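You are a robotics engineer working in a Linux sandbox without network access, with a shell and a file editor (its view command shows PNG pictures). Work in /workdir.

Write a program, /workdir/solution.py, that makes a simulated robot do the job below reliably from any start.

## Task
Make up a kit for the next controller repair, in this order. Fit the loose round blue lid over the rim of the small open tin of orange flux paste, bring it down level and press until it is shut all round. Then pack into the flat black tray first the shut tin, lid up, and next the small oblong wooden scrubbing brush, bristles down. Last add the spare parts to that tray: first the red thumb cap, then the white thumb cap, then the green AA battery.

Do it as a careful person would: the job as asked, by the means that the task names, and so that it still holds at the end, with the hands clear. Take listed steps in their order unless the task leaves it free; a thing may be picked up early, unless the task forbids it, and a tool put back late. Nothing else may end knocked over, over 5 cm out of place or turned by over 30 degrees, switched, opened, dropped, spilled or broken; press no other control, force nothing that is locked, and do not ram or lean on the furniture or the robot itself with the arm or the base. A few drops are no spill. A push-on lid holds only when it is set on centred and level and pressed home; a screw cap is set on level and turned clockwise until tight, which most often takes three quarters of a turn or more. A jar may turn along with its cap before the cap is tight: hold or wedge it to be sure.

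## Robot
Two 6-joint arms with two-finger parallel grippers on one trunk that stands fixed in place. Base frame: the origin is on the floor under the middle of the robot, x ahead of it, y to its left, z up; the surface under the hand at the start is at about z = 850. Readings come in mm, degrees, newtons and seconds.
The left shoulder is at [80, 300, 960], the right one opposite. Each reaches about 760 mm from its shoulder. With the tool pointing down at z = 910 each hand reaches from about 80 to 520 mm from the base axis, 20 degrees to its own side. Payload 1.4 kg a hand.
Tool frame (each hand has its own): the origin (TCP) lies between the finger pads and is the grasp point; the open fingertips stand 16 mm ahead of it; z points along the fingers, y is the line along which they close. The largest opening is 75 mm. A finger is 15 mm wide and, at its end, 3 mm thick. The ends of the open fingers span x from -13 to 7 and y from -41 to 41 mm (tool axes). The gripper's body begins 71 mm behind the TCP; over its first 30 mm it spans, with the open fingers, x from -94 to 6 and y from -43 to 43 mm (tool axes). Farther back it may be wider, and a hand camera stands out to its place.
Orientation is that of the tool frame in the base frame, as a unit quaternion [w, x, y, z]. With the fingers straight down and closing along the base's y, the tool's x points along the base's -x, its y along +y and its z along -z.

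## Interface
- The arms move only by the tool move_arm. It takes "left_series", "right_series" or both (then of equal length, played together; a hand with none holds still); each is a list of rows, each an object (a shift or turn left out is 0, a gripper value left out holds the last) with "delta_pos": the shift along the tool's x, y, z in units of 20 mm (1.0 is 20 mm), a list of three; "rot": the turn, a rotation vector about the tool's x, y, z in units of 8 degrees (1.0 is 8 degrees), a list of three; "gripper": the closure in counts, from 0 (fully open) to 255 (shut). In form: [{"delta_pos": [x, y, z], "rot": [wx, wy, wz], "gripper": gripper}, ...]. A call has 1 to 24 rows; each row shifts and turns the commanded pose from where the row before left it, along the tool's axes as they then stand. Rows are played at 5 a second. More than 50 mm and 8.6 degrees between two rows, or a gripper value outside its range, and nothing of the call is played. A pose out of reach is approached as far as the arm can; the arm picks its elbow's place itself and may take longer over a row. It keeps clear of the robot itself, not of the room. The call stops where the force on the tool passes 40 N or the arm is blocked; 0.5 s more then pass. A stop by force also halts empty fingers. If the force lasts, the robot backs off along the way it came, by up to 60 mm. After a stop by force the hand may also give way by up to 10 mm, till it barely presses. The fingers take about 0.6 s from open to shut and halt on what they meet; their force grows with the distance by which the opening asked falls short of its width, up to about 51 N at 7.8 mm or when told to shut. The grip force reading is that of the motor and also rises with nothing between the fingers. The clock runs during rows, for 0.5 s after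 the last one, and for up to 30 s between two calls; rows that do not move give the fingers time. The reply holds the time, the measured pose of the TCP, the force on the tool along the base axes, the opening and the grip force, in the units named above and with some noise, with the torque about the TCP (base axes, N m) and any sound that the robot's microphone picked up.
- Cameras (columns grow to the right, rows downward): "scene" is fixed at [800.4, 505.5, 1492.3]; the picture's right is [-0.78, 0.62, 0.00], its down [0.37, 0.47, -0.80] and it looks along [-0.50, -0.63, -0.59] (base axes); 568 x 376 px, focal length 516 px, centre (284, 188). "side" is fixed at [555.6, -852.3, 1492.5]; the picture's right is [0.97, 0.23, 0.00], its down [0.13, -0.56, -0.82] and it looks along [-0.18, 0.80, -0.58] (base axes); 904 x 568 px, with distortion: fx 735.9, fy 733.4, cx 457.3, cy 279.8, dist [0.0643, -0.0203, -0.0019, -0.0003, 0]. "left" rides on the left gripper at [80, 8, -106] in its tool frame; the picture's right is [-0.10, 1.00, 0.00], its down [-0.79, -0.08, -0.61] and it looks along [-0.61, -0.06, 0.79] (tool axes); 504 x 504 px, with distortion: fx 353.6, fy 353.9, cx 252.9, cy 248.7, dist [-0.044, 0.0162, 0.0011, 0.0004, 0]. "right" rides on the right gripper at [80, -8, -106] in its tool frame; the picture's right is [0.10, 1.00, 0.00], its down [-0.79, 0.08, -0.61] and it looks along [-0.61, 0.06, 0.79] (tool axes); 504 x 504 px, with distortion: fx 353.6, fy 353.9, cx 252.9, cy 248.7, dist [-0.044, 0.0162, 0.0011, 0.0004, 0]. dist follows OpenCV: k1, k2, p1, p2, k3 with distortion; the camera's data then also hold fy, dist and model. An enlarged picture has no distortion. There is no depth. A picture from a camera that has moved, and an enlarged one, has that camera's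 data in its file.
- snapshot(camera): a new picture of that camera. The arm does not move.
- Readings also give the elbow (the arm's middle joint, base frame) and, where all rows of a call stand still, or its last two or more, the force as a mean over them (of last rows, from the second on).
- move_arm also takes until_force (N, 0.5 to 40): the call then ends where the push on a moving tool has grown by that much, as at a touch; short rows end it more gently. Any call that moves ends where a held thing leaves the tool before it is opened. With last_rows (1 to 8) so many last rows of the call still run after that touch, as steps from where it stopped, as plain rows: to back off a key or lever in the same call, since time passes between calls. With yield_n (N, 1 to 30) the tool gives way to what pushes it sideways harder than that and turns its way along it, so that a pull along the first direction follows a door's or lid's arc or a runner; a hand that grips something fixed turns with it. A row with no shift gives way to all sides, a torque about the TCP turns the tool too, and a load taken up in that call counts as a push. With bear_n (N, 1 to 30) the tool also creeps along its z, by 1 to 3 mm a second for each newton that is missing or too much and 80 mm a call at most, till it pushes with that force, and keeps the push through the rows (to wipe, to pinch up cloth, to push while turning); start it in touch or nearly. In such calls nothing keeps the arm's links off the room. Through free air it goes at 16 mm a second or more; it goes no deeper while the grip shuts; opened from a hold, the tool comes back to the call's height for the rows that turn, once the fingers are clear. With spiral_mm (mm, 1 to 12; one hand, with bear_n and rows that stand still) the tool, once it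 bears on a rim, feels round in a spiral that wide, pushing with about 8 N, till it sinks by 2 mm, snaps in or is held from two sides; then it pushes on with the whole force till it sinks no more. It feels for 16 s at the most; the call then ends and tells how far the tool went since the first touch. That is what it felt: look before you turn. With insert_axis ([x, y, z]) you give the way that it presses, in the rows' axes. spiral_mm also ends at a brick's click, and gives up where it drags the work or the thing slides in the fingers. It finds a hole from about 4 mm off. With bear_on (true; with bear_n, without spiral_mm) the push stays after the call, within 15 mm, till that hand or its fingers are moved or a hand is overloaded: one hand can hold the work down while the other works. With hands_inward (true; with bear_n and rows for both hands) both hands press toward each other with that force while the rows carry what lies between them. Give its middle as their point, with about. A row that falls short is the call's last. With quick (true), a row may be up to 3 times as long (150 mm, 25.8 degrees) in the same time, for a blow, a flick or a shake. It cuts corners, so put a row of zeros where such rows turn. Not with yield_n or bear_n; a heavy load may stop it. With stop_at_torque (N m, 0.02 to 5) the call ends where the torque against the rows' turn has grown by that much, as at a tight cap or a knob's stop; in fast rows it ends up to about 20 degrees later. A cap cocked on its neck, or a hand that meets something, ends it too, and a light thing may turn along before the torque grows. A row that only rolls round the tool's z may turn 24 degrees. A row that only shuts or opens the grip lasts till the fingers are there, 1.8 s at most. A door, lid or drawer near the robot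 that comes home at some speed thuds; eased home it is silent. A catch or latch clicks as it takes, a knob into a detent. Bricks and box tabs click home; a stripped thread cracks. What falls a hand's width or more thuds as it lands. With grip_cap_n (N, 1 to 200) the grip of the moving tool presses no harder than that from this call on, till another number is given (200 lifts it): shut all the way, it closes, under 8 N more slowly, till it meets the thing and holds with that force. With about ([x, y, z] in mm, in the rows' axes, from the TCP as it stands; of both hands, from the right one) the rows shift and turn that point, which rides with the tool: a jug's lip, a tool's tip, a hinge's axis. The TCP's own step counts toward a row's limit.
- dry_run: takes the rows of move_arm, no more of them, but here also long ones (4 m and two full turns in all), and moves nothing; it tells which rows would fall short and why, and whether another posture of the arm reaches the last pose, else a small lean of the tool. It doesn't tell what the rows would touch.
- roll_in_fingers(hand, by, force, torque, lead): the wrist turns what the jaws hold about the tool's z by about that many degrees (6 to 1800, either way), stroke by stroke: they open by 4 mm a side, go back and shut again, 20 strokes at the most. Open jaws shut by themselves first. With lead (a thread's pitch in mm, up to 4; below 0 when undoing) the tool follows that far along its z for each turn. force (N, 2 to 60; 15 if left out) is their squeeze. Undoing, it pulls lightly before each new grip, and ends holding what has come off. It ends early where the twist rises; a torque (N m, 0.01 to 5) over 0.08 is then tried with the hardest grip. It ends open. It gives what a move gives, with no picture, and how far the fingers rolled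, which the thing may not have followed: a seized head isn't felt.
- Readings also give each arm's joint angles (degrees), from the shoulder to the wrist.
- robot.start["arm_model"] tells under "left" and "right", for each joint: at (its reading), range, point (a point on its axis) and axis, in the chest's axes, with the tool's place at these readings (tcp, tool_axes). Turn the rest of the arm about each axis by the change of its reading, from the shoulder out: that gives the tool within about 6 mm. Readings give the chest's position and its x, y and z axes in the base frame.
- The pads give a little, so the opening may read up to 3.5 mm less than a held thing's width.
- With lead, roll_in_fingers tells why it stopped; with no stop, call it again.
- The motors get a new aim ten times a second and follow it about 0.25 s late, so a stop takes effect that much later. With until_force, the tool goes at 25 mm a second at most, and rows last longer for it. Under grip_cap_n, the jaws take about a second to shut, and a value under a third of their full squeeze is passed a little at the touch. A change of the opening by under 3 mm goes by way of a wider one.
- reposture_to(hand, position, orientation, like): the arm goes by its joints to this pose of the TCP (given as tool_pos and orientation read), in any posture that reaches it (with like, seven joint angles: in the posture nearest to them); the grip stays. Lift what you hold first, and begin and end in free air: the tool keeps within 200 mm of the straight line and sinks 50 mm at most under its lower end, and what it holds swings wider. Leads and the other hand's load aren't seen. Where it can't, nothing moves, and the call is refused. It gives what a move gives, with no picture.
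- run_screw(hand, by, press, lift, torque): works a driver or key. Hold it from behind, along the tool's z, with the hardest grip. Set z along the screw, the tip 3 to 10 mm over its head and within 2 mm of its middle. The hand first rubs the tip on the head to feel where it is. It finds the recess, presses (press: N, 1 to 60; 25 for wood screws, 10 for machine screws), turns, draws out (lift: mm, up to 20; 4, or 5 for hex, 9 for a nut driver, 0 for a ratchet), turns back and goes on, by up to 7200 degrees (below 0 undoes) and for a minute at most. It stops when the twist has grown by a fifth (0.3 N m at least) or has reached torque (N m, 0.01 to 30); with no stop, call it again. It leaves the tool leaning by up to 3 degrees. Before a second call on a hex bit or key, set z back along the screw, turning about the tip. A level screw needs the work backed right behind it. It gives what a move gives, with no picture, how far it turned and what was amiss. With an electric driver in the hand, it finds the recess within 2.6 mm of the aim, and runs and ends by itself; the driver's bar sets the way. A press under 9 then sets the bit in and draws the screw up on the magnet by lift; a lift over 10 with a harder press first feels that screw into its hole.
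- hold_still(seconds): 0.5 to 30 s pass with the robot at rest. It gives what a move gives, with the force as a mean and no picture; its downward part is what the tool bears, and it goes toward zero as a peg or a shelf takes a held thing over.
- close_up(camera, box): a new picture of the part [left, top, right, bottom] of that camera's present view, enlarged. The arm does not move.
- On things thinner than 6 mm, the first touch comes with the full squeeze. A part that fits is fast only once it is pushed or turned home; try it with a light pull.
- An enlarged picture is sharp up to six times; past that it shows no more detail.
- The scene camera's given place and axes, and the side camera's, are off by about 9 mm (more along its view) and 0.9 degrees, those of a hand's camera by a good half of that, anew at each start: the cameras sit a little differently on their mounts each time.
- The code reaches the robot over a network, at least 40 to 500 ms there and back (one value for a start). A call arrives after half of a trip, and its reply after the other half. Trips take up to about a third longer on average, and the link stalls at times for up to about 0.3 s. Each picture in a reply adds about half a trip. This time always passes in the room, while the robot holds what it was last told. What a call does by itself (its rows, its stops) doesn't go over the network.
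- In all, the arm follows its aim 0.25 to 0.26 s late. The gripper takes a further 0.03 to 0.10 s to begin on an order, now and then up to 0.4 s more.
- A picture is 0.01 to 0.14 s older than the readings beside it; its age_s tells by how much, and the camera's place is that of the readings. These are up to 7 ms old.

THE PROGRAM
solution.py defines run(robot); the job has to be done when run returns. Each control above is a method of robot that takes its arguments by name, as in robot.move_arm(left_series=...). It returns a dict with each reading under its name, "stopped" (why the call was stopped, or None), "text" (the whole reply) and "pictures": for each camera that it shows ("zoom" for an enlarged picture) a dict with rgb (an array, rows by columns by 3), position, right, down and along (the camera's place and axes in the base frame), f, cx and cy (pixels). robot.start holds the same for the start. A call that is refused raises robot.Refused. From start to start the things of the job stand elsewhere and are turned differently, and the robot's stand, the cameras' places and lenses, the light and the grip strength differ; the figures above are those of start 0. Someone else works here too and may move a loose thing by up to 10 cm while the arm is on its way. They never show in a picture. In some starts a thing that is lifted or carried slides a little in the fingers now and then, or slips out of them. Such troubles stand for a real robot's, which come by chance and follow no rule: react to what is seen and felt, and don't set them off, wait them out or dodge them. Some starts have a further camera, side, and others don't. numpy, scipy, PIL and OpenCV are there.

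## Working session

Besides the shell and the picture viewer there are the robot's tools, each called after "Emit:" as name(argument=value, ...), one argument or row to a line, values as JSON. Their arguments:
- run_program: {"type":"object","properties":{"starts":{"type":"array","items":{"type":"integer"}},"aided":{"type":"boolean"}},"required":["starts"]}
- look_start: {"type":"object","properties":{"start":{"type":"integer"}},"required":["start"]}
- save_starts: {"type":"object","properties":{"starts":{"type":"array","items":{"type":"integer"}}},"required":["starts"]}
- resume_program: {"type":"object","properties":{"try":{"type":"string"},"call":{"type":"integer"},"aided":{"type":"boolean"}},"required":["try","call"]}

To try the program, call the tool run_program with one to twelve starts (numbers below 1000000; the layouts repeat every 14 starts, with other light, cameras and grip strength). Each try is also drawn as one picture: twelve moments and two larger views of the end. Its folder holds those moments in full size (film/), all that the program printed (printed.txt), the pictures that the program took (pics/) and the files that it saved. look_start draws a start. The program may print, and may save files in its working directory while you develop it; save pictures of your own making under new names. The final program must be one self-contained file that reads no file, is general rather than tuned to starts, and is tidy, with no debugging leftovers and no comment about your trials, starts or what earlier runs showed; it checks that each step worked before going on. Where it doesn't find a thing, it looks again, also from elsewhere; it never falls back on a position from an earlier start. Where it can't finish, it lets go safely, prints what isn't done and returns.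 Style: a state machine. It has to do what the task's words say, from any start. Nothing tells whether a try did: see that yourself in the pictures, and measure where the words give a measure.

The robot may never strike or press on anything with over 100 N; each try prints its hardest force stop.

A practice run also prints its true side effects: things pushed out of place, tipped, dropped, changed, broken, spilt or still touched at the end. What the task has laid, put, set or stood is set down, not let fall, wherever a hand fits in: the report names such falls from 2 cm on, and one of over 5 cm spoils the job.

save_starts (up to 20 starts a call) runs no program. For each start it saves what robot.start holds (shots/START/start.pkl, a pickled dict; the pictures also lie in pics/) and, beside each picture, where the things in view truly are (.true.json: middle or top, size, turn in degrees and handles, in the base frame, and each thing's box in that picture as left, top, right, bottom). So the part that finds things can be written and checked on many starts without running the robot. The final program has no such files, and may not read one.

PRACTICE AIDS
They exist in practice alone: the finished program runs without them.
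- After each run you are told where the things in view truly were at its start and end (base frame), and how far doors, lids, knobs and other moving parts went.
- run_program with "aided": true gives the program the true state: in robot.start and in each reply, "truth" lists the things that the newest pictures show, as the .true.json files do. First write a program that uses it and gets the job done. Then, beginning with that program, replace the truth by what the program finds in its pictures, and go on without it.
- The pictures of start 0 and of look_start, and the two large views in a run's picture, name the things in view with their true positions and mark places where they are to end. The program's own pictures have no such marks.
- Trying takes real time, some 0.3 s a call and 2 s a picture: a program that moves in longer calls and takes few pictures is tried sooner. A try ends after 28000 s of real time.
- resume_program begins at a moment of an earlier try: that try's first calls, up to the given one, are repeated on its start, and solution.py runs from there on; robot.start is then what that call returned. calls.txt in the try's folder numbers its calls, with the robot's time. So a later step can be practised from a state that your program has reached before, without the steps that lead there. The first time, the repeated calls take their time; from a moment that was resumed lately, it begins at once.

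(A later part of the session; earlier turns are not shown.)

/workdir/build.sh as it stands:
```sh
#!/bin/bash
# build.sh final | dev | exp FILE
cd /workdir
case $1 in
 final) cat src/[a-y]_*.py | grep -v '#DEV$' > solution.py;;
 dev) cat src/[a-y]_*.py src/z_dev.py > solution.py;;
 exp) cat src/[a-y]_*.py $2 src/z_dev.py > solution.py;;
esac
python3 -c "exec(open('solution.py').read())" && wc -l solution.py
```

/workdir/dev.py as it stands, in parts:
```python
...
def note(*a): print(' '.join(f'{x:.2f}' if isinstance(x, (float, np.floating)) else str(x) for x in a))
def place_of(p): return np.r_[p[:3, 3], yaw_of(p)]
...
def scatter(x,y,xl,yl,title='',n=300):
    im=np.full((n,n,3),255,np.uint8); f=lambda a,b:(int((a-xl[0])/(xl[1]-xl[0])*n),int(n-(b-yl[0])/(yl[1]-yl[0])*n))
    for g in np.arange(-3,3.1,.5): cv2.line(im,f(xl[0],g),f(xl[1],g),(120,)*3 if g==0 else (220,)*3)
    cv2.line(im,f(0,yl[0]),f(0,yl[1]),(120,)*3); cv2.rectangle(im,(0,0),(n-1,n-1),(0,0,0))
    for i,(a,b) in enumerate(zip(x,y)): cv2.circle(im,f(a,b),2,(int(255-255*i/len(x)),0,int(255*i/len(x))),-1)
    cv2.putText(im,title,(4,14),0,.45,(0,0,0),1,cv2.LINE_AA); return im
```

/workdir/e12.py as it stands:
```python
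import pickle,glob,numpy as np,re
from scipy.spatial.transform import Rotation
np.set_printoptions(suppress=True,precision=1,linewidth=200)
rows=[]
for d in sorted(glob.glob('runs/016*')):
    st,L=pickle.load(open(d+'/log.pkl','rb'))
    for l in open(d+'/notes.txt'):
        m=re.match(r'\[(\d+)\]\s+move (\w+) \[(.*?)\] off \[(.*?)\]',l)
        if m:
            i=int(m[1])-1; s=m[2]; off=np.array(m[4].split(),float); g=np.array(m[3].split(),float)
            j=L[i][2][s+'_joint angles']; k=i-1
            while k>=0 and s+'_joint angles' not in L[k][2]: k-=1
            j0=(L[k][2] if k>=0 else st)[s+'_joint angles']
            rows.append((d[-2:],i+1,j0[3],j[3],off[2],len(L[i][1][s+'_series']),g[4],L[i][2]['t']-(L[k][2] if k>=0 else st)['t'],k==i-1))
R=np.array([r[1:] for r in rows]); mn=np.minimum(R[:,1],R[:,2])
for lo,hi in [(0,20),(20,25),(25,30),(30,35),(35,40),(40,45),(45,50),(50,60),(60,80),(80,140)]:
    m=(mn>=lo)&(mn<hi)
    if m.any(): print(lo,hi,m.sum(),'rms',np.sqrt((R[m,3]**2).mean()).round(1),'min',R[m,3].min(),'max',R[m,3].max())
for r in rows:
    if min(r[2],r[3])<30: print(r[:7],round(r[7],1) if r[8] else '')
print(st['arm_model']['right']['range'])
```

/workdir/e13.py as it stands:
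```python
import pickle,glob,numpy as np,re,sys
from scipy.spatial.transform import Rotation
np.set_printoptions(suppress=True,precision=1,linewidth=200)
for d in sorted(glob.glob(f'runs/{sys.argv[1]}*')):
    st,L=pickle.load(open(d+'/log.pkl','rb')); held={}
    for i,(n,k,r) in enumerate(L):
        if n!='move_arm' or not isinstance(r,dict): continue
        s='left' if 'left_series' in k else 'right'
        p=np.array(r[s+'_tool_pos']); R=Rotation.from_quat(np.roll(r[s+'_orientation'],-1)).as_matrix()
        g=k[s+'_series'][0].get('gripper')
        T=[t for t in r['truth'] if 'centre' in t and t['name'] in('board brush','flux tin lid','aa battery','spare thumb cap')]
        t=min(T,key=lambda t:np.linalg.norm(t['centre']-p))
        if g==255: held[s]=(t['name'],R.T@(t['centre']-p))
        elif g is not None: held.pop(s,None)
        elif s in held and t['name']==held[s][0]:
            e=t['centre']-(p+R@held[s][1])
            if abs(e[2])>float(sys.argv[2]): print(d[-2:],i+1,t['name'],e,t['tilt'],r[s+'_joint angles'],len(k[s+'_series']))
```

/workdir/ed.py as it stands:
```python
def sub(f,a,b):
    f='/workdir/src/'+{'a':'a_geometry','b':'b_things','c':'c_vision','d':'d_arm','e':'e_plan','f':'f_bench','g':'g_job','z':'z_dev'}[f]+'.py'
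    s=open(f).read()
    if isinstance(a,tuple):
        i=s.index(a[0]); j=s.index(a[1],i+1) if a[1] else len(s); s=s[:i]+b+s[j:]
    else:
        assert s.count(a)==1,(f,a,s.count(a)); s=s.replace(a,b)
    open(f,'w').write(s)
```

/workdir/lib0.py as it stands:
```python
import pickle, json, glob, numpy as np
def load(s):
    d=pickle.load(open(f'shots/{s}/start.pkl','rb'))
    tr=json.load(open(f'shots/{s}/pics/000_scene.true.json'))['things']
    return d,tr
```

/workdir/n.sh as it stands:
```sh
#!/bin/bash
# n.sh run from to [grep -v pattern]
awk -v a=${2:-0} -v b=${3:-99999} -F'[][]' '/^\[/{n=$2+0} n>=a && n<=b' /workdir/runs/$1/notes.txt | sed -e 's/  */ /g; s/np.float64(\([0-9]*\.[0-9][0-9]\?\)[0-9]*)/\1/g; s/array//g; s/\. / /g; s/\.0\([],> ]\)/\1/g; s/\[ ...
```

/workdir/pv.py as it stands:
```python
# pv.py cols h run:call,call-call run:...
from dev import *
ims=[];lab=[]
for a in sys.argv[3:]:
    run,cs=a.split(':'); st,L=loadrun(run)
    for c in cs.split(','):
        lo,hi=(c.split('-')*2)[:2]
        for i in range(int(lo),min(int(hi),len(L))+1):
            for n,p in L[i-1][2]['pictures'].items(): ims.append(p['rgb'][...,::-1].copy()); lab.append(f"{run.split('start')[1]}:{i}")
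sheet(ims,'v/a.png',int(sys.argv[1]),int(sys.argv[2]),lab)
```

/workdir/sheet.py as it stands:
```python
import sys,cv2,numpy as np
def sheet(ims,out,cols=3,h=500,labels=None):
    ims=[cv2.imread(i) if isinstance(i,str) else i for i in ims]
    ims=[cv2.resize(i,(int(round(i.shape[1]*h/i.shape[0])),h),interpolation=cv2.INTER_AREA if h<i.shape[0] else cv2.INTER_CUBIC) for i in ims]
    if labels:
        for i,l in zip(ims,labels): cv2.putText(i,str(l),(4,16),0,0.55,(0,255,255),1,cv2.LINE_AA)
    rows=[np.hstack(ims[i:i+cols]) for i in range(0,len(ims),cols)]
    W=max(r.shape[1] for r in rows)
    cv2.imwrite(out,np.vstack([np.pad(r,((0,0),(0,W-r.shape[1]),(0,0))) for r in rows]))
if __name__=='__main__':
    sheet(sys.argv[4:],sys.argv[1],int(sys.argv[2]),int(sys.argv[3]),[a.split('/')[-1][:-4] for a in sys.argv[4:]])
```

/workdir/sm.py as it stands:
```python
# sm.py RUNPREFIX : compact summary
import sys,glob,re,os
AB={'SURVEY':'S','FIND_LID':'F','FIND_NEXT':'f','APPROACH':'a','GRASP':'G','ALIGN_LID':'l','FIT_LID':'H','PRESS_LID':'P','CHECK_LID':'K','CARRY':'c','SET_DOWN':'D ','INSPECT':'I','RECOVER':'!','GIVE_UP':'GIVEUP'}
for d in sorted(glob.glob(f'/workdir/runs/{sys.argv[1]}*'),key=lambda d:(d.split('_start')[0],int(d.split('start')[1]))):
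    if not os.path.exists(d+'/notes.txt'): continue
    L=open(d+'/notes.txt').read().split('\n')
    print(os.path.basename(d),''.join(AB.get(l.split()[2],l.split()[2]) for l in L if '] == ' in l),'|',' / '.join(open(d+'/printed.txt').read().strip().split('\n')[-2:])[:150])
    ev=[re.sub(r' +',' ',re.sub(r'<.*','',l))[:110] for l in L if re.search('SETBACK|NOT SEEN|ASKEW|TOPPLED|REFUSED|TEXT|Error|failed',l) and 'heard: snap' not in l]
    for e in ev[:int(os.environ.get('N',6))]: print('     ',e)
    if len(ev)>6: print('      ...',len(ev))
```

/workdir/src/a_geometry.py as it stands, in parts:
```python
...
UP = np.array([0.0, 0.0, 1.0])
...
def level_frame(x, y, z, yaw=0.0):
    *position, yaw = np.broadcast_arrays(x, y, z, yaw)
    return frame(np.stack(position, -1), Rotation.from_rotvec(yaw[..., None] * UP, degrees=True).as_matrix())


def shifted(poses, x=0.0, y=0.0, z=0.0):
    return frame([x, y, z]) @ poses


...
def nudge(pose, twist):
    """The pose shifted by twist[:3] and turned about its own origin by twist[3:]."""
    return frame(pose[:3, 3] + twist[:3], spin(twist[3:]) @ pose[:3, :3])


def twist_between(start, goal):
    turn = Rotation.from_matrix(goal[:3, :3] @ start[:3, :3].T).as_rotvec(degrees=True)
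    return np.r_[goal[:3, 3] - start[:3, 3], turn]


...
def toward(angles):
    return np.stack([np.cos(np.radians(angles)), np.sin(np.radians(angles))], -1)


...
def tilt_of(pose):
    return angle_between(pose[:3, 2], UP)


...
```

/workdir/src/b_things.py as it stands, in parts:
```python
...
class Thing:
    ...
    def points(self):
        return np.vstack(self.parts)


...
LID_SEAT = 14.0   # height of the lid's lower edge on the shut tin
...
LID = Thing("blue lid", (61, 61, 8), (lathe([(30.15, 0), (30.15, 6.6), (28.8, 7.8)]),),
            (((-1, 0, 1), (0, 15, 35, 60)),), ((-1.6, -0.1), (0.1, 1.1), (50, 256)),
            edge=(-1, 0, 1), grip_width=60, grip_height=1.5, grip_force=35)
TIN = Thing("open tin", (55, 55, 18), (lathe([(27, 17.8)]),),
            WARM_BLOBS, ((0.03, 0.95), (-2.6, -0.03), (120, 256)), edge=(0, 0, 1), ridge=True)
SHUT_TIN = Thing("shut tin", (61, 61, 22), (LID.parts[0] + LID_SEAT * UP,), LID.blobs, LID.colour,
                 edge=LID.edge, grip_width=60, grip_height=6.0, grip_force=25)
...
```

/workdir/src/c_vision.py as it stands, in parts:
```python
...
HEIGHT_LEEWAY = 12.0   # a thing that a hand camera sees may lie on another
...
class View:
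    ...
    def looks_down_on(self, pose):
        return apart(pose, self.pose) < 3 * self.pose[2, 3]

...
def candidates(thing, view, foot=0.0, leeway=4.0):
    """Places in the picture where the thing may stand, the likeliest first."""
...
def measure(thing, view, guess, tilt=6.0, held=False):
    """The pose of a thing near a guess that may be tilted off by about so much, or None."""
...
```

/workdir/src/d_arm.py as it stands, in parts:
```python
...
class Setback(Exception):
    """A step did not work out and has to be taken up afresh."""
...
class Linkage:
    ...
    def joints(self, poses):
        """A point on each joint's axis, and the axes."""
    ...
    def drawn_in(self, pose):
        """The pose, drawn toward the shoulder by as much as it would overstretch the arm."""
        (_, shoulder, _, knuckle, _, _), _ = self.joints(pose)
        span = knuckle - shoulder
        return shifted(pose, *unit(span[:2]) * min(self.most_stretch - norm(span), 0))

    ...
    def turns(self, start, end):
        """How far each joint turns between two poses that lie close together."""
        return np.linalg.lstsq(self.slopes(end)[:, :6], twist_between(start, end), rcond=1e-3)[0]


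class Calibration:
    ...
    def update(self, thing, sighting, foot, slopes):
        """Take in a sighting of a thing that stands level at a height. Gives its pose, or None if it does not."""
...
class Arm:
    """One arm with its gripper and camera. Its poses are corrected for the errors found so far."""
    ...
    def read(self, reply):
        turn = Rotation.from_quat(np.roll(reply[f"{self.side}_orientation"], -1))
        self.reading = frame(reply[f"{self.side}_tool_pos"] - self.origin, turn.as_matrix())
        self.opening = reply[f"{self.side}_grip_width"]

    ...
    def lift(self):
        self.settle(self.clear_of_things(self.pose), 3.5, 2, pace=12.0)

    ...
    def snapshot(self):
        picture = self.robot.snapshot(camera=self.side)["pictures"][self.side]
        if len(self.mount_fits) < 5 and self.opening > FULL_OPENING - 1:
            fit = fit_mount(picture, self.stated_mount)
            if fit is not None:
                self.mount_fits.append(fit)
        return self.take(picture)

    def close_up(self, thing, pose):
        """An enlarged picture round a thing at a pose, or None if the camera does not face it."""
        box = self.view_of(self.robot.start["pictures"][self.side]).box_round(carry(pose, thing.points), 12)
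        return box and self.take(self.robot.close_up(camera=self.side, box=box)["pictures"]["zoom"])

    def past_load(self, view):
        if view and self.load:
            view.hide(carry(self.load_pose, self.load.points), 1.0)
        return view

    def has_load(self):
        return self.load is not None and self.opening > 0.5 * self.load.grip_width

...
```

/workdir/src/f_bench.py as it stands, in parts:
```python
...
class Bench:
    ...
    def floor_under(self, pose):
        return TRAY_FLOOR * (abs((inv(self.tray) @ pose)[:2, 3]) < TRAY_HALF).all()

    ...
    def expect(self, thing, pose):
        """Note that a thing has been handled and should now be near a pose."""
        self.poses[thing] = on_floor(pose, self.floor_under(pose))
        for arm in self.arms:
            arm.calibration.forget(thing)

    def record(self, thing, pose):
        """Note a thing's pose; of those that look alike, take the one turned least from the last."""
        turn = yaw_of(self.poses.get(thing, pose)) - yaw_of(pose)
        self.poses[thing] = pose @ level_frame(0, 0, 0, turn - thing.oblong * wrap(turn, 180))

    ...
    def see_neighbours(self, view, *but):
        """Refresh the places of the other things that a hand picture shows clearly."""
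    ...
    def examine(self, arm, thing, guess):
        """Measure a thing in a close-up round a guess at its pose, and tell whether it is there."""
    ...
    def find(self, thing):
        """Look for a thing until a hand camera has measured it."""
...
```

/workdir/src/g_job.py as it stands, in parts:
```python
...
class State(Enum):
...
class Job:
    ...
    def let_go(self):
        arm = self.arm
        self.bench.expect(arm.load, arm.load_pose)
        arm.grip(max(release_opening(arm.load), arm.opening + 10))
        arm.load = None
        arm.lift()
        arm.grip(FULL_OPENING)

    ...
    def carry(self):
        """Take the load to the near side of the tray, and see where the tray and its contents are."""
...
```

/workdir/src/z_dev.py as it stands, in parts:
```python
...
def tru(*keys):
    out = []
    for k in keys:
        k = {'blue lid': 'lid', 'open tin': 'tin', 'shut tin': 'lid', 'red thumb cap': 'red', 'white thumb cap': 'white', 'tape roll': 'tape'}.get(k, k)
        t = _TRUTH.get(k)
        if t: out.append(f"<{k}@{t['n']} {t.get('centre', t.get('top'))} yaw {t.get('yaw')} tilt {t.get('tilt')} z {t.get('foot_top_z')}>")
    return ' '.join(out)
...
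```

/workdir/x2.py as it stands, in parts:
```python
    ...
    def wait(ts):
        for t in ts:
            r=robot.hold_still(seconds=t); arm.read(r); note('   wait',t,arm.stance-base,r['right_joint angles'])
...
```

```bash
cd /workdir; python3 sm.py 016; sed -i 's/012\*/016*/; s/<36: print/<30: print/' e12.py; python3 e12.py; python3 e13.py 016 9
```

```text
016_start2 SFaaGlHPKfaGccD ffaaGcD ffaGcD ffaaGcD ffaaGcD ffI | The kit is made up. / calls 255 pics 85 cpu 47
016_start3 SFaGlHPKfaGcD ffaGcD ffaGcD ffaaGcD ffaGcD ffI | The kit is made up. / calls 254 pics 78 cpu 42
016_start4 SFaGllHPKfaGcD ffaGcD ffaGcD ffaaGcD ffaaGcD ffI | The kit is made up. / calls 268 pics 92 cpu 40
      [34] examine failed open tin [ 622.1 -425.9 0.9 0. ] 
      [35] examine failed open tin [ 631.8 -439.5 -4.1 -0. ] 
      [35] NOT SEEN open tin 
      [39] examine failed open tin [ 617.3 -432.2 -1.8 -0. ] 
      [40] examine failed open tin [ 441. -118.3 4.7 0. ] 
      [40] NOT SEEN open tin 
      ... 7
016_start5 SFaGlHPKfaGcD ffaGcD ffaGcD ffaGcD ffaaGcD ffI | The kit is made up. / calls 259 pics 78 cpu 35
016_start6 SFaGlHPKfaGccD ffaGcD ffaGcD ffaaGcD ffaGcD ffI | The kit is made up. / calls 249 pics 79 cpu 42
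016_start9 SFaGlHPKfaGcD ffaGcD ffaGcD ffaGcD ffaaGcD ffI | The kit is made up. / calls 250 pics 78 cpu 34
016_start10 SFaaGlHPKfaGccD ffaGcD ffaGccD ffaaGcD ffaaGcD ffI | The kit is made up. / calls 264 pics 84 cpu 38
016_start12 SFaGlHPKfaG!faGcD ffaGcD ffaGcD ffaGcD ffaG!faGcD ffI | The kit is made up. / calls 302 pics 86 cpu 34
      [76] TEXT stopped in row 3 (right hand): the held thing left the tool; the commanded pose is now the measured 
      [76] SETBACK the right arm was stopped: stopped in row 3 (right hand): the held thing left the tool; the comma
      [247] TEXT stopped in row 7 (left hand): the held thing left the tool; the commanded pose is now the measured 
      [247] SETBACK the left arm was stopped: stopped in row 7 (left hand): the held thing left the tool; the comman
30 35 10 rms 4.4 min -8.4 max 5.6
35 40 50 rms 5.3 min -16.0 max 9.5
40 45 50 rms 4.9 min -13.4 max 8.2
45 50 181 rms 4.5 min -20.3 max 9.3
50 60 252 rms 3.3 min -14.4 max 8.6
60 80 196 rms 2.8 min -9.4 max 7.8
80 140 438 rms 2.9 min -30.4 max 17.0
[[-148.0, 173.0], [-88.0, 118.0], [0.0, 0.0], [2.0, 175.0], [-88.0, 88.0], [2.0, 178.0], [-118.0, 118.0]]
12 75 flux tin lid [ -0.5  -0.3 -23.1] 7 [10.5, 17.5, 0.0, 107.2, 19.7, 88.3, -1.2] 7
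12 76 flux tin lid [ -4.1  -1.7 -42.2] 0 [10.3, 17.2, 0.0, 106.8, 19.4, 88.1, -1.1] 4
12 78 flux tin lid [ -4.1  -1.9 -17.2] 0 [10.6, 19.6, 0.0, 109.6, 14.7, 89.2, -0.3] 7
12 79 flux tin lid [ -5.2  -1.7 -16. ] 0 [10.6, 20.1, 0.0, 110.4, 11.1, 89.2, -0.2] 6
12 80 flux tin lid [ -4.3  -1.6 -15. ] 0 [10.6, 20.2, 0.0, 111.3, 8.4, 89.2, -0.1] 10
12 81 flux tin lid [ -4.1  -0.9 -14.4] 0 [10.5, 20.5, 0.0, 110.9, 8.7, 89.2, -0.2] 11
12 247 aa battery [ -4.8   1.5 -42.1] 10 [13.2, -12.4, 0.0, 140.7, 9.1, 71.9, -15.2] 7
12 248 aa battery [ -5.7   1.6 -47.8] 10 [13.1, -12.8, 0.0, 139.8, 10.4, 71.9, -15.2] 4
t3 112 board brush [  2.8  -0.2 -11.2] 1 [31.3, 52.3, 0.0, 47.4, 41.3, 89.6, 3.9] 14
t3 114 board brush [  1.1   0.3 -10.3] 3 [31.2, 55.3, 0.0, 46.3, 41.6, 90.1, 5.2] 6
t3 115 board brush [  2.7  -0.3 -11.5] 4 [31.4, 55.4, 0.0, 47.2, 40.9, 90.3, 5.7] 4
t3 116 board brush [  2.1   0.2 -12.6] 3 [31.2, 54.5, 0.0, 47.9, 40.9, 90.5, 5.6] 5
t3 117 board brush [  2.8  -0.4 -11.2] 2 [31.4, 54.4, 0.0, 49.8, 38.5, 90.4, 5.4] 5
t3 118 board brush [  1.9   0.6 -11.1] 1 [31.3, 53.4, 0.0, 52.5, 35.3, 90.4, 5.6] 6
t3 119 board brush [  2.7  -0.5 -10.7] 1 [31.4, 53.5, 0.0, 52.3, 35.9, 90.4, 5.4] 6
```

```bash
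cd /workdir; cat > e14.py <<'E'
import pickle,glob,numpy as np,re,sys
np.set_printoptions(suppress=True,precision=1,linewidth=200)
for d in sorted(glob.glob(f'runs/{sys.argv[1]}*')):
    st,L=pickle.load(open(d+'/log.pkl','rb')); state=''
    for l in open(d+'/notes.txt'):
        if '] == ' in l: state=l.split('== ')[1].strip()
        m=re.match(r'\[(\d+)\]\s+move (\w+) \[(.*?)\] off \[(.*?)\]',l)
        if m:
            i=int(m[1])-1; s=m[2]; off=np.array(m[4].split(),float); g=np.array(m[3].split(),float)
            j=L[i][2][s+'_joint angles']; k=i-1
            while k>=0 and s+'_joint angles' not in L[k][2]: k-=1
            j0=(L[k][2] if k>=0 else st)[s+'_joint angles']
            if abs(off[2])>float(sys.argv[2]): print(d[-3:],i+1,state[:18],s[0],g.round().astype(int),off[[2,4]],'dq',(np.array(j)-j0)[[0,1,3,4]],'J3',j[3],'rows',len(L[i][1][s+'_series']))
E
python3 e14.py 016 9.5 | sed 's/  */ /g'; W=170 ./n.sh 016_start12 72 88 calib
```

```text
t10 83 SET_DOWN shut tin r [567 -73 60 22 25 0] [-16. -1.1] dq [ 0. 0.1 -7.3 8.4] J3 36.1 rows 7
t10 119 SET_DOWN brush r [658 -57 60 37 48 0] [-17.3 -1.7] dq [ 0. 0.1 -7. 8.8] J3 47.2 rows 7
t10 198 SET_DOWN white thu r [ 602 -140 60 16 30 -1] [-11.6 -1.3] dq [ 0. 1.1 -8.3 8.2] J3 48.5 rows 7
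t12 79 RECOVER shut tin r [ 514 -213 16 12 40 0] [13.5 2.3] dq [ 0. 0.5 0.8 -3.6] J3 110.4 rows 6
t12 80 RECOVER shut tin r [ 514 -213 12 12 40 0] [17. 3.9] dq [ 0. 0.1 0.9 -2.7] J3 111.3 rows 10
t12 81 RECOVER shut tin r [ 514 -213 12 12 40 0] [16.3 3.7] dq [-0.1 0.3 -0.4 0.3] J3 110.9 rows 11
t12 83 RECOVER shut tin r [ 534 -218 60 11 44 -1] [-30.4 -6.6] dq [ 0.3 0. -3.9 10.7] J3 107.0 rows 6
t12 84 RECOVER shut tin r [ 534 -218 60 11 44 -1] [-17.3 -4.4] dq [ 0.2 -1.7 0.2 -0.8] J3 107.2 rows 7
t12 140 GRASP brush r [ 703 -160 68 17 50 0] [-20.3 -2.2] dq [ 0. 0.5 -7.7 9.4] J3 45.7 rows 7
t12 156 SET_DOWN brush r [669 -26 60 39 52 0] [-12.9 -1.3] dq [ 0. 0.5 -5.6 6.4] J3 42.5 rows 6
t12 188 SET_DOWN red thumb l [588 67 60 -39 35 0] [-9.7 -0.7] dq [ 0. -0.1 -8.4 9.2] J3 52.1 rows 7
t12 223 SET_DOWN white thu r [591 -42 60 26 36 1] [-13.6 -0.9] dq [ 0. 0.5 -8.8 9.1] J3 48.8 rows 7
t12 275 SET_DOWN battery l [657 67 60 -6 45 0] [-9.8 -1.1] dq [ 0. 0.2 -10.2 11. ] J3 39.2 rows 8
rt3 115 SET_DOWN brush r [578 13 49 30 38 0] [-10.3 -0.8] dq [ 0.2 0.1 0.9 -0.7] J3 47.2 rows 4
rt3 196 SET_DOWN white thu r [615 -78 34 22 35 -1] [-15.3 -1.8] dq [-0.1 -0.4 9.5 -7.4] J3 46.9 rows 7
rt4 116 GRASP brush r [ 664 -244 64 -36 50 0] [-14.2 -0.9] dq [ 0. -0.3 -6.5 8. ] J3 50.0 rows 7
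rt4 243 SET_DOWN battery l [618 35 60 -26 41 0] [-14. -1.1] dq [-0.1 0.4 -9. 9.8] J3 47.2 rows 7
rt9 83 SET_DOWN shut tin r [ 604 -114 60 19 29 0] [-9.8 -0.3] dq [ 0.1 -0.7 -7.2 8.3] J3 38.0 rows 7
rt9 119 SET_DOWN brush r [ 665 -151 60 14 44 0] [-14.4 -1.7] dq [ 0. 0.1 -7.1 8.9] J3 51.7 rows 7
rt9 152 SET_DOWN red thumb r [662 -95 60 4 45 0] [-11.5 -0.9] dq [ 0.1 0.7 -9. 9.3] J3 42.8 rows 7
rt9 223 SET_DOWN battery r [656 -48 60 23 46 0] [-13.4 -1.4] dq [ 0. 0.8 -9.6 10.2] J3 42.9 rows 7
[72] move right [513.6 -213.2 13.8 13.3 40 0] off [0.3 0.5 -0.7 0.1 0 0] F [-4.9 0.4 -0.3] w 74.70
[73] grip 0 25 -> 60.60 [514 -212.2 13.2 13.4 40 0]
[74] load (([-0  0.8 0.1 0.2 -0.4 1.1]) 0 ([513.4 -212.8 -0.3 -35.6]) 0.6) <lid@74 [499 -213 867] yaw -125 tilt 0 z [863 871]>
[75] move right [513.8 -212.6 56.1 13.5 40.1 0.1] off [-3.3 -0.2 -6.1 0 -1 -0.1] F [-3.1 0 -3] w 61.20
[76] TEXT stopped in row 3 (right hand): the held thing left the tool; the commanded pose is now the measured one ['stopped in row 3 (right hand): the held thing left the
[76] SETBACK the right arm was stopped: stopped in row 3 (right hand): the held thing left the tool; the commanded pose is now the measured one <lid@76 [495 -216 867] yaw
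[76] == RECOVER shut tin
[77] load None <lid@77 [495 -216 867] yaw -122 tilt 0 z [863 871]>
[78] move right [514.2 -212.9 30.1 12.3 39.5 -0.1] off [-0.1 -0.3 0.1 -0 0 -0.1] F [-0.2 -0.4 2] w 0.00
[79] move right [514.2 -212.9 16.1 12.3 39.5 -0.1] off [8.2 1.5 13.5 -0.1 2.3 -0.1] F [-0.4 -1.1 5.6] w 0.00
[80] move right [514.2 -212.9 12.1 12.3 39.5 -0.1] off [12.4 2.4 17 -0 3.9 -0.1] F [-1.8 -0.7 8.4] w 0.00
[81] move right [514.2 -212.9 12.1 12.3 39.5 -0.1] off [13.2 1.7 16.3 -0.1 3.7 -0.1] F [-5.9 -1.4 12.1] w 0.00
[81] down [527.7 -211.3 15.3 -36.9] <lid@81 [508 -213 867] yaw -122 tilt 0 z [863 871]>
[82] grip 75.00 30 -> 74.40 [534.1 -218.4 29 10.9 44.3 -0.7]
[83] move right [534.1 -218.4 60 10.9 44.3 -0.7] off [-19 2.9 -30.4 0.8 -6.6 1.2] F [-0.8 -0.7 0.5] w 74.60
[84] move right [534.1 -218.4 60 10.9 44.3 -0.7] off [-14.4 1 -17.3 0.5 -4.4 -0.1] F [1.4 0.4 -0.6] w 74.60
[85] grip 75.00 30 -> 74.60 [519.7 -217.3 42.8 11.4 39.9 -0.8]
[86] move right [519.7 -217.3 60 11.4 39.9 -0.8] off [0.3 -0.7 -0.9 0.2 0.4 -0.1] F [0.6 0 -2.9] w 74.60
[87] grip 75.00 30 -> 74.60 [520.1 -218 59.2 11.6 40.3 -0.9]
[87] == FIND_NEXT shut tin
[88] move right [473.8 -221.6 130 10.7 15 0] off [-1.1 0.9 2.1 -0 0.2 0.1] F [-7.5 -1.5 -3.8] w 74.60
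```

```bash
cd /workdir; cat e7.py; cat > e15.py <<'E'
from dev import *
import re
class R: pass
ims=[]
for run in sys.argv[1:]:
  st,L=pickle.load(open(f'runs/{run}/log.pkl','rb')); r0=R(); r0.start=st
  for side in ['right']:
    arm=Arm(r0,side); cmd=arm.reading.copy(); D=[]; q0=np.array(st[side+'_joint angles'])[[0,1,3,4,5,6]]
    for i,(n,k,r) in enumerate(L):
        if n=='move_arm' and side+'_series' in k:
            for row in k[side+'_series']: cmd=cmd@nudge(np.eye(4),np.r_[np.multiply(row.get('delta_pos',[0]*3),20),np.multiply(row.get('rot',[0]*3),8)])
            arm.read(r)
            if r['stopped']: cmd=arm.reading.copy()
            q=np.array(r[side+'_joint angles'])[[0,1,3,4,5,6]]
            D.append(np.r_[arm.linkage.turns(arm.reading,cmd),q-q0,norm(arm.linkage.joints(arm.reading)[0][3][:2]-arm.base),i]); q0=q
    D=np.array(D)
    ims+=[scatter(D[:,-1],D[:,1],(0,300),(-2.5,2.5),run+' J2 t'),scatter(D[:,-2],D[:,1],(150,550),(-2.5,2.5),'J2 r'),scatter(np.clip(D[:,7],-2.9,2.9),D[:,1],(-3,3),(-2.5,2.5),'J2 dq'),scatter(np.clip(D[:,8],-2.9,2.9),D[:,2],(-3,3),(-2.5,2.5),'J3 dq'),scatter(np.clip(D[:,9],-2.9,2.9),D[:,3],(-3,3),(-2.5,2.5),'J4 dq')]
sheet(ims,'v/a.png',5,300)
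E
python3 e15.py 016_start10 016_start3 016_start9 016_start4
```

```text
from e6 import *
np.set_printoptions(precision=2,sign=' ',floatmode='fixed')
for run,side in (('007_start0','right'),('007_start0','left'),('007_start3','right'),('007_start3','left'),('007_start8','right'),('010_start8','right'),('004_start7','right'),('004_start11','right')):
    S=[o for o in series(run,side) if o[6] and abs(o[2]).max()<2]
    lag=np.array([o[2] for o in S]); dq=np.array([o[5] for o in S]); n=np.array([o[6] for o in S])
    up=np.array([np.median(lag[dq[:,j]>.8,j]) for j in range(6)]); dn=np.array([np.median(lag[dq[:,j]<-.8,j]) for j in range(6)])
    sd=np.array([np.median(abs(lag[dq[:,j]>.8,j]-up[j]))*1.5 for j in range(6)])
    print(run,side,len(S),'half',(up-dn)/2,'mid',(up+dn)/2,'sd',sd)
```

View /workdir/v/a.png

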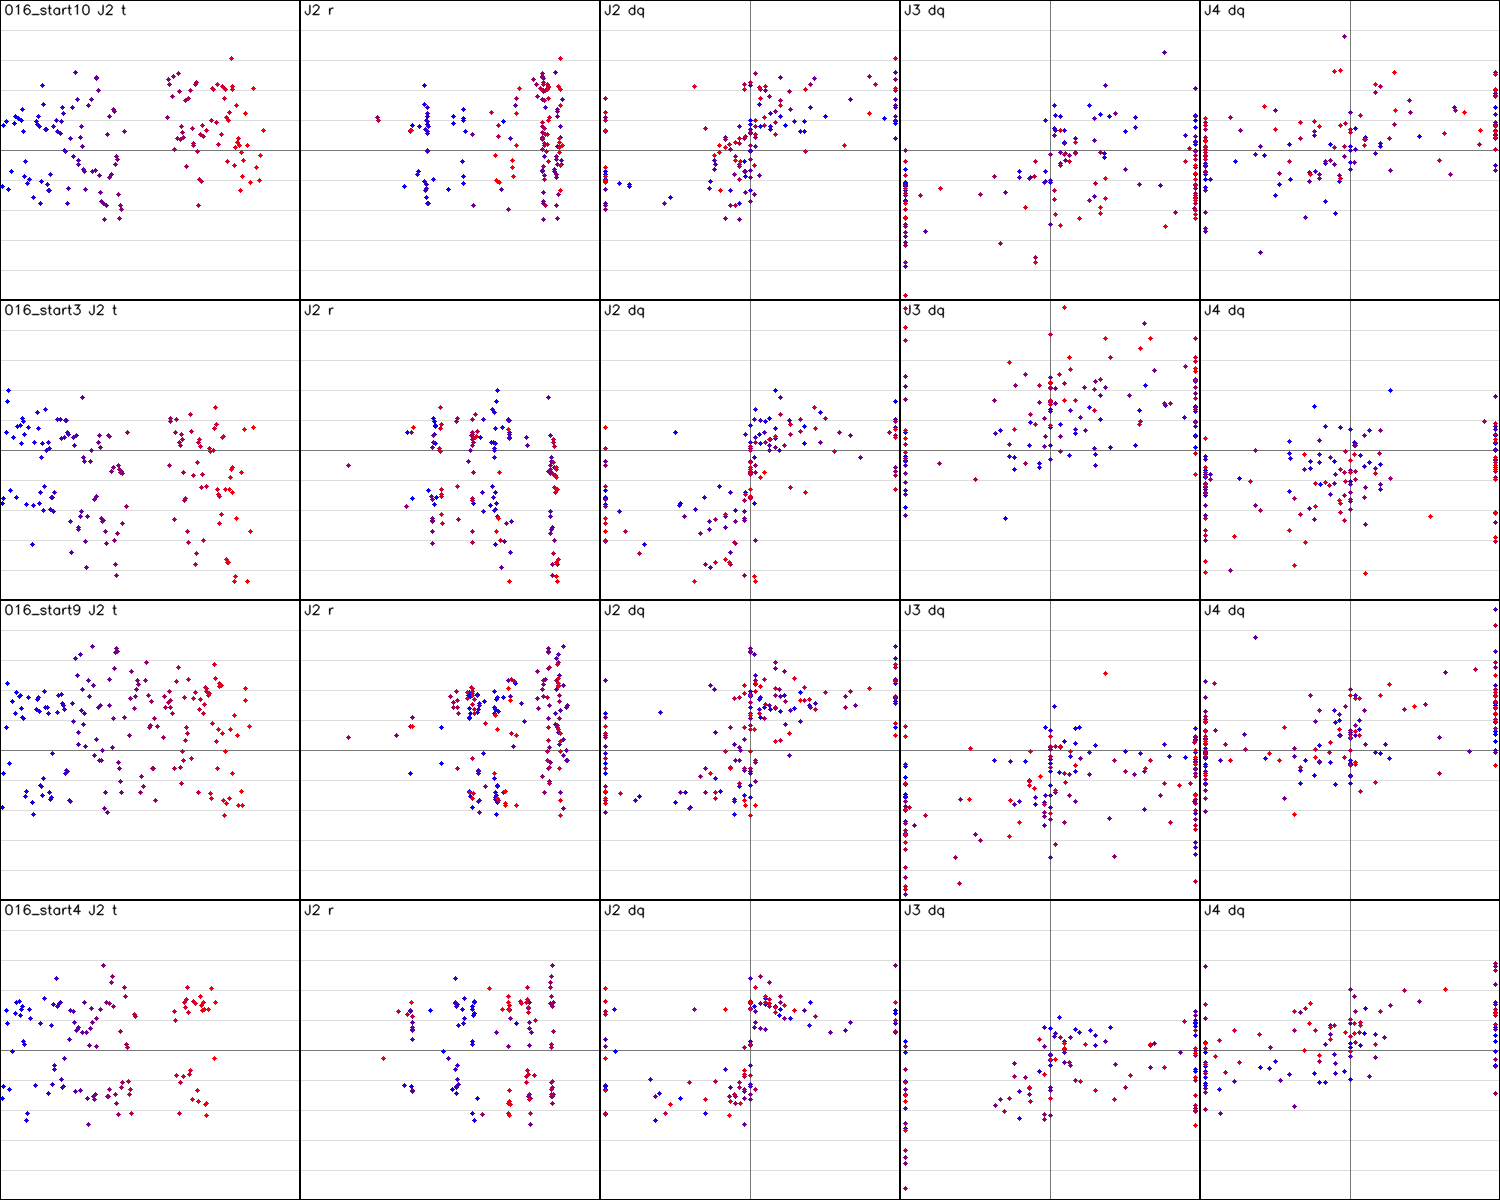

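```bash
cd /workdir; cat > e16.py <<'E'
import glob,numpy as np,re,sys,collections
np.set_printoptions(suppress=True,precision=1,linewidth=200)
S=collections.defaultdict(list)
for d in sorted(sum((glob.glob(f'runs/{a}*') for a in sys.argv[1:]),[])):
    for l in open(d+'/notes.txt'):
        if '] == ' in l: state,thing=l.split('== ')[1].strip().split(' ',1)
        if re.match(r'\[\d+\]\s+load ',l):
            if 'None' in l.split('<')[0]:
                S[thing].append(None)
                if thing!='battery': print(d[5:],l.split()[0],state,thing,'None')
            else:
                v=np.array(re.findall(r'-?\d+\.\d*(?:e-?\d+)?',l.split('<')[0].replace('float64','')),float); S[thing].append(v[:7])
                if np.linalg.norm(v[:3])>3.2 or v[6]>0.3 or v[-1]>7: print(d[5:],l.split()[0],state,thing,v[:7],v[-1])
for k,v in S.items():
    g=np.array([x for x in v if x is not None]); print(k,len(v),len(g),np.sqrt((g**2).mean(0)) if len(g) else '')
E
python3 e16.py 016 | sed 's/  */ /g'; W=150 ./n.sh 016_start4 28 48 'calib|move'; python3 pv.py 5 300 016_start4:33,38,43,34,44
```

```text
016_start10 [106] GRASP brush None
016_start10 [113] SET_DOWN brush None
016_start10 [139] GRASP red thumb cap None
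016_start10 [141] GRASP red thumb cap None
016_start10 [148] SET_DOWN red thumb cap [-0.8 1.3 0.1 0.2 0.4 -0.2 0.4] 0.3
016_start12 [77] RECOVER shut tin None
016_start12 [103] GRASP shut tin [ 2.4 0.5 -0.4 0.1 -0.2 0.1 0.4] 0.5
016_start12 [139] GRASP brush [ 0.1 -0.1 -1.2 -0.3 1.3 -0.1 0.3] 1.2
016_start12 [142] GRASP brush None
016_start12 [148] SET_DOWN brush None
016_start12 [210] GRASP white thumb cap None
016_start12 [212] GRASP white thumb cap [ 0.3 -0.5 -0.1 -0.9 -0.2 0.7 0.5] 0.9
016_start12 [217] SET_DOWN white thumb cap None
016_start2 [79] SET_DOWN shut tin None
016_start2 [185] GRASP white thumb cap [-0. -0. 0. -0. -0. 0.1 0.3] 0.7
016_start3 [108] GRASP brush [ 0. 0. -0. 0. 0. 0. 0.4] 0.6
016_start3 [113] SET_DOWN brush [ 0.4 0.9 -6.6 0.6 -1.7 1.3 0.3] 1.9
016_start3 [152] SET_DOWN red thumb cap None
016_start3 [187] GRASP white thumb cap [-0.5 0.2 0.9 -0. 0.6 -0.3 0.3] 0.5
016_start3 [195] SET_DOWN white thumb cap None
016_start4 [86] SET_DOWN shut tin None
016_start4 [123] SET_DOWN brush [-0.1 -0.2 -2.7 -0.5 0.4 -0.1 0.4] 1.0
016_start4 [194] GRASP white thumb cap [ 0.1 0.1 -0. 0.1 -0.4 1.5 0.5] 0.6
016_start4 [200] SET_DOWN white thumb cap None
016_start5 [83] SET_DOWN shut tin None
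016_start5 [190] GRASP white thumb cap [ 1.3 0.3 -0.5 -3.6 0.4 1. 0.3] 3.5
016_start5 [195] SET_DOWN white thumb cap [-0. 0.5 -1. 0.7 0.9 -0.7 0.4] 1.2
016_start6 [109] GRASP brush None
016_start6 [112] GRASP brush None
016_start6 [189] SET_DOWN white thumb cap [ 0. 0. -0. -0. 0. -1. 0.4] 0.3
016_start9 [112] SET_DOWN brush None
016_start9 [140] GRASP red thumb cap None
016_start9 [143] GRASP red thumb cap None
016_start9 [148] SET_DOWN red thumb cap None
016_start9 [176] GRASP white thumb cap [-0. -0.1 0. 0. -0. -0.5 0.3] 0.5
blue lid 43 43 [0.2 0.2 0.2 0.1 0.6 1.4 0. ]
shut tin 26 22 [0.9 0.4 0.4 0.1 0.3 1.2 0.1]
brush 24 17 [0.5 0.4 1.8 0.3 0.7 0.5 0.2]
red thumb cap 24 18 [0.4 0.4 0.3 0.1 0.1 0.6 0.1]
white thumb cap 24 20 [0.4 0.3 0.5 0.9 0.5 0.8 0.3]
battery 25 0 
[29] load (([0.1 0.1 -0.2 -0.1 -0.3 1.7]) 0 ([475.9 -161.1 44.2 -0.1]) 0.2) <lid@29 [470 -159 898] yaw -91 tilt 0 z [894 902]>
[29] == ALIGN_LID blue lid
[32] load (([0.1 0  -0  -0.1 -0  1.1]) 0 ([495.7 -277.9 42.5 -39]) 0.2) <lid@32 [490 -275 897] yaw -131 tilt 0 z [893 901]>
[34] examine failed open tin [622.1 -425.9 0.9 0] <tin@34 [477 -274 859] yaw 25 tilt 0 z [850 868]>
[35] examine failed open tin [631.8 -439.5 -4.1 -0] <tin@35 [477 -274 859] yaw 25 tilt 0 z [850 868]>
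[35] NOT SEEN open tin <tin@35 [477 -274 859] yaw 25 tilt 0 z [850 868]>
[37] load (([0.1 0  -0  0.1 -0  -1.2]) 0 ([411.3 -246.4 41.6 -40.2]) 0.2) <lid@37 [406 -245 896] yaw -131 tilt 1 z [892 900]>
[39] examine failed open tin [617.3 -432.2 -1.8 -0] <tin@39 [477 -274 859] yaw 25 tilt 0 z [850 868]>
[40] examine failed open tin [441 -118.3 4.7 0] <tin@40 [477 -274 859] yaw 25 tilt 0 z [850 868]>
[40] NOT SEEN open tin <tin@40 [477 -274 859] yaw 25 tilt 0 z [850 868]>
[42] load (([0.3 -0.1 -0.2 0  -0.2 1.5]) 0 ([492.3 -348.7 43.5 -38.9]) 0.7) <lid@42 [486 -346 898] yaw -131 tilt 1 z [894 903]>
[44] seen open tin [483.6 -277.1 0 0] <tin@44 [477 -274 859] yaw 25 tilt 0 z [850 868]>
[44] == ALIGN_LID blue lid
[46] load (([-0.3 0  0.2 -0.2 0.2 0.1]) 0 ([494.9 -276.6 44.2 -39.8]) 0.2) <lid@46 [489 -275 899] yaw -131 tilt 1 z [894 903]>
[48] seen open tin [482 -276 0 0.] <tin@48 [477 -274 859] yaw 25 tilt 0 z [850 868]>
[48] == FIT_LID blue lid
```

View /workdir/v/a.png

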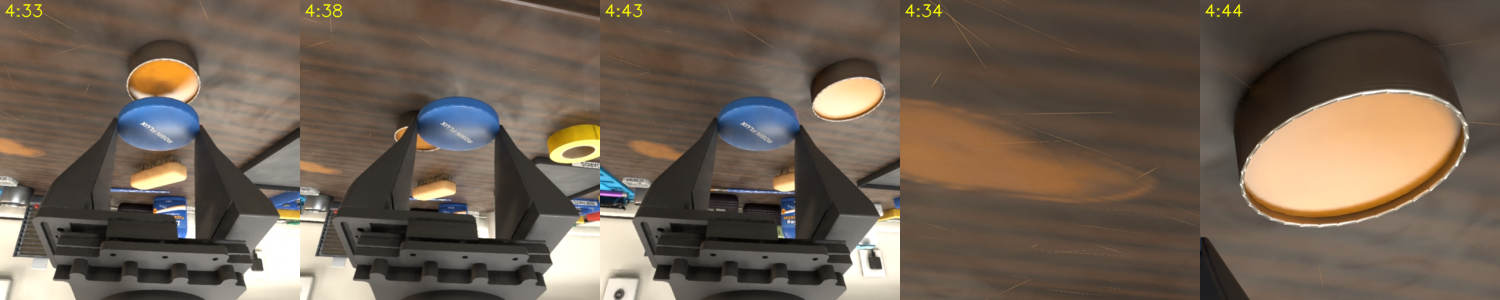

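```bash
cd /workdir; python3 pv.py 6 250 016_start2:79 016_start4:86 016_start5:83 016_start10:106,113 016_start12:148 016_start6:109 016_start9:112,140,148 016_start10:139,141 016_start12:210,217 016_start3:152,195,113 016_start4:200
```

```text
(no output)
```

View /workdir/v/a.png

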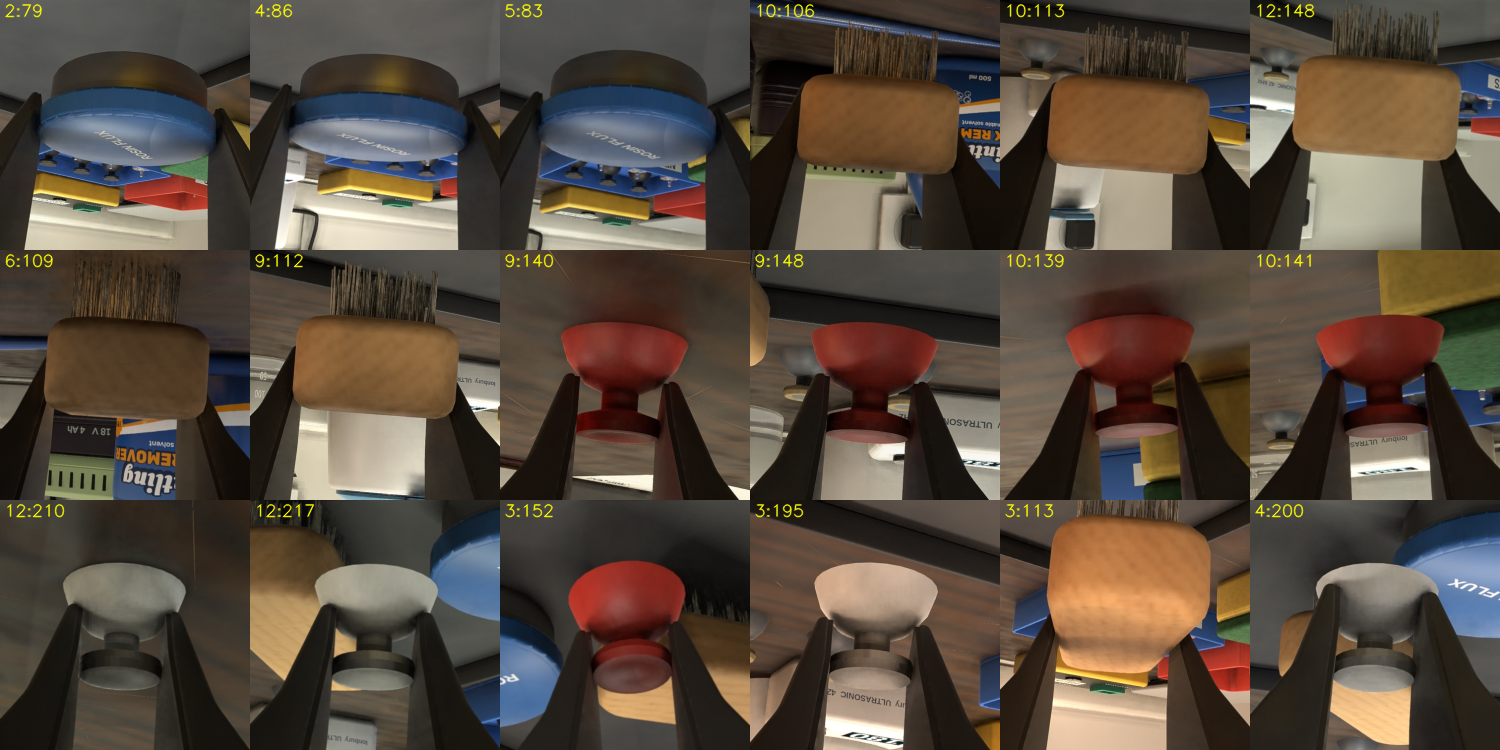

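```bash
cd /workdir; python3 - <<'E'
from ed import sub
sub('c',('def middle_of_toppled','def find_tray'),'''def best_of(sightings):
    return min(filter(None, sightings), key=lambda sighting: sighting.misfit, default=None)


def measure_tipped(thing, view, guess):
    """The pose of a thing near a guess that leans on something or has fallen over, or None."""
    middle = level_frame(0, 0, thing.points[:, 2].mean())
    turns = [np.r_[0, 0, 0, tilt * toward(side), 0] for tilt in thing.tips for side in range(0, 360, 30)]
    return best_of(measure(thing, view, nudge(guess @ middle, turn) @ inv(middle), 15.0) for turn in turns)


''')
sub('b','''    grip_width: float = 0.0
''','''    tips: tuple = ()      # tilts at which it may come to rest after a slip
    grip_width: float = 0.0
''')
sub('b','edge=(-1, 0, 1), grip_width=60','edge=(-1, 0, 1), tips=(20,), grip_width=60')
sub('b','edge=LID.edge, grip_width','edge=LID.edge, tips=(20,), grip_width')
sub('b','edge=(1, 0.3, -0.6), grip_width','edge=(1, 0.3, -0.6), tips=(14,), grip_width')
sub('b','edge=(1, -1, 0), seam=4,','edge=(1, -1, 0), seam=4, tips=(102, 170),')
sub('b','edge=(0, 0.5, 0.5), seam=4,','edge=(0, 0.5, 0.5), seam=4, tips=(102, 170),')
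sub('d','''        self.lag = np.clip(self.lag + gain * self.linkage.turns(start, end), -self.FRICTION_LAG, self.FRICTION_LAG)
''','''        most = self.FRICTION_LAG * [1, norm(end[:2, 3] - self.base) / 480, 1, 1, 1, 1]   # the shoulder's grows with reach
        self.lag = np.clip(self.lag + gain * self.linkage.turns(start, end), -most, most)
''')
sub('d','''        goal = self.linkage.drawn_in(goal)
        way''','''        self.check_grip()
        goal = self.linkage.drawn_in(goal)
        way''')
sub('d','''    def follow(self''','''    def wait(self):
        self.read(self.robot.hold_still(seconds=1.0))

    def follow(self''')
sub('d',('    def check_load',None),'''    def check_grip(self):
        if self.load and not self.has_load():
            raise Setback(f"the {self.load.name} is not in the fingers")

    def check_load(self):
        """Make sure that the load is still held, and see whether it has slid in the fingers."""
        self.check_grip()
        view = self.load.edge and self.close_up(self.load, self.load_pose)
        sighting = view and best_of(measure(self.load, view, shifted(self.load_pose, z=-slide), 10.0, held=True)
                                    for slide in (0, 6, 12))
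        note('  load', sighting and (twist_between(self.load_pose, sighting.pose), sighting.misfit, place_of(sighting.pose), round(tilt_of(sighting.pose), 1)), tru(self.load.name))  #DEV
        if sighting:
            self.hold = inv(sighting.pose) @ self.pose

''')
sub('g','''        arm = self.arm
        if arm.has_load():''','''        arm = self.arm
        arm.wait()
        if arm.has_load():''')
sub('g','((12, 0), (80, 150), (70, -90))','((12, 0), (70, -100), (70, 100))')
sub('f',('    def examine','    def outlooks'),'''    def examine(self, arm, thing, guess):
        """Measure a thing in a close-up round a guess at its pose, and tell whether it is there."""
        view = arm.past_load(arm.close_up(thing, guess))
        sighting = view and (measure(thing, view, guess) or measure_tipped(thing, view, guess))
        if not sighting:
            note('  examine failed', thing.name, place_of(guess), tru(thing.name))  #DEV
            return False
        if tilt_of(sighting.pose) > 60:
            middle = carry(sighting.pose, thing.size[2] / 2 * UP)
            pose, askew = level_frame(*middle - 14 * UP), middle[2] > 24
            note('  TOPPLED', middle)  #DEV
        else:
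            slopes = arm.linkage.slopes(arm.pose, sighting.pose)
            level = arm.calibration.update(thing, sighting, self.floor_under(sighting.pose), slopes)
            pose, askew = (sighting.pose, True) if level is None else (level, False)
        self.record(thing, pose)
        self.askew = self.askew | {thing} if askew else self.askew - {thing}
        note('seen', thing.name, place_of(self.poses[thing]), f'ASKEW {tilt_of(pose):.0f}' * int(askew), tru(thing.name))  #DEV
        return True

    def see(self, arm, thing):
        """Look for a thing with a hand camera from where it is."""
        view = arm.past_load(arm.snapshot())
        guesses = [match.pose for match in candidates(thing, view, 0, HEIGHT_LEEWAY) if view.looks_down_on(match.pose)]
        last_seen = [self.poses[thing]] if thing in self.poses else []
        if not any(self.examine(arm, thing, guess) for guess in guesses[:3] + last_seen):
            note('NOT SEEN', thing.name, tru(thing.name))  #DEV
            return False
        view.pose = arm.pose @ arm.mount
        self.see_neighbours(view, thing, arm.load)
        return True

''')
E
./build.sh dev; grep -h 'calib' runs/016*/notes.txt | sed 's/.*calib //; s/\[.*\] chi//' | awk '{n=NF; k=$1" "$2; if($(n-2)>12||$n>0.45) print}' | sort | head -50
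```

```text
1418 solution.py
battery   17.93 mis 0.23
battery   19.04 mis 0.25
battery   21.24 mis 0.26
battery   30.40 mis 0.22
battery new  13.06 mis 0.22
brush   14.43 mis 0.00
brush   18.77 mis 0.08
brush   2429.88 mis 0.04
brush new  12.97 mis 0.20
brush new  18.36 mis 0.56
red thumb cap   0.90 mis 0.85
red thumb cap new  1.39 mis 0.91
white thumb cap new  4.42 mis 0.67
white thumb cap new  5.62 mis 0.69
```

```bash
cd /workdir; python3 - <<'E'
from ed import sub
sub('g','''        arm.check_load()
        arm.lift()
''','''        arm.check_load()
        if thing is LID and place[2, 3] > LID_SEAT - 4 and tilt_of(place) < 5:
            return State.PRESS_LID
        arm.lift()
''')
sub('g','''        self.let_go()
        return State.CHECK_LID''','''        self.let_go()
        self.bench.expect(SHUT_TIN, self.bench.poses.pop(LID))
        return State.CHECK_LID''')
sub('g','''        bench.expect(SHUT_TIN, bench.poses.pop(LID))
        bench.find''','''        bench.find''')
sub('g','''            del bench.poses[TIN]''','''            bench.poses.pop(TIN, None)''')
sub('g','''        self.bench.find(self.thing)
        if not''','''        self.bench.find(self.thing)
        if self.thing is SHUT_TIN and self.bench.poses[SHUT_TIN][2, 3] < -LID_SEAT / 2:
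            return State.CHECK_LID
        if not''')
E
./build.sh dev; for i in $(seq 0 39); do ls shots/$i/pics | grep -q side || echo -n "$i "; done; echo
```

```text
1422 solution.py
```

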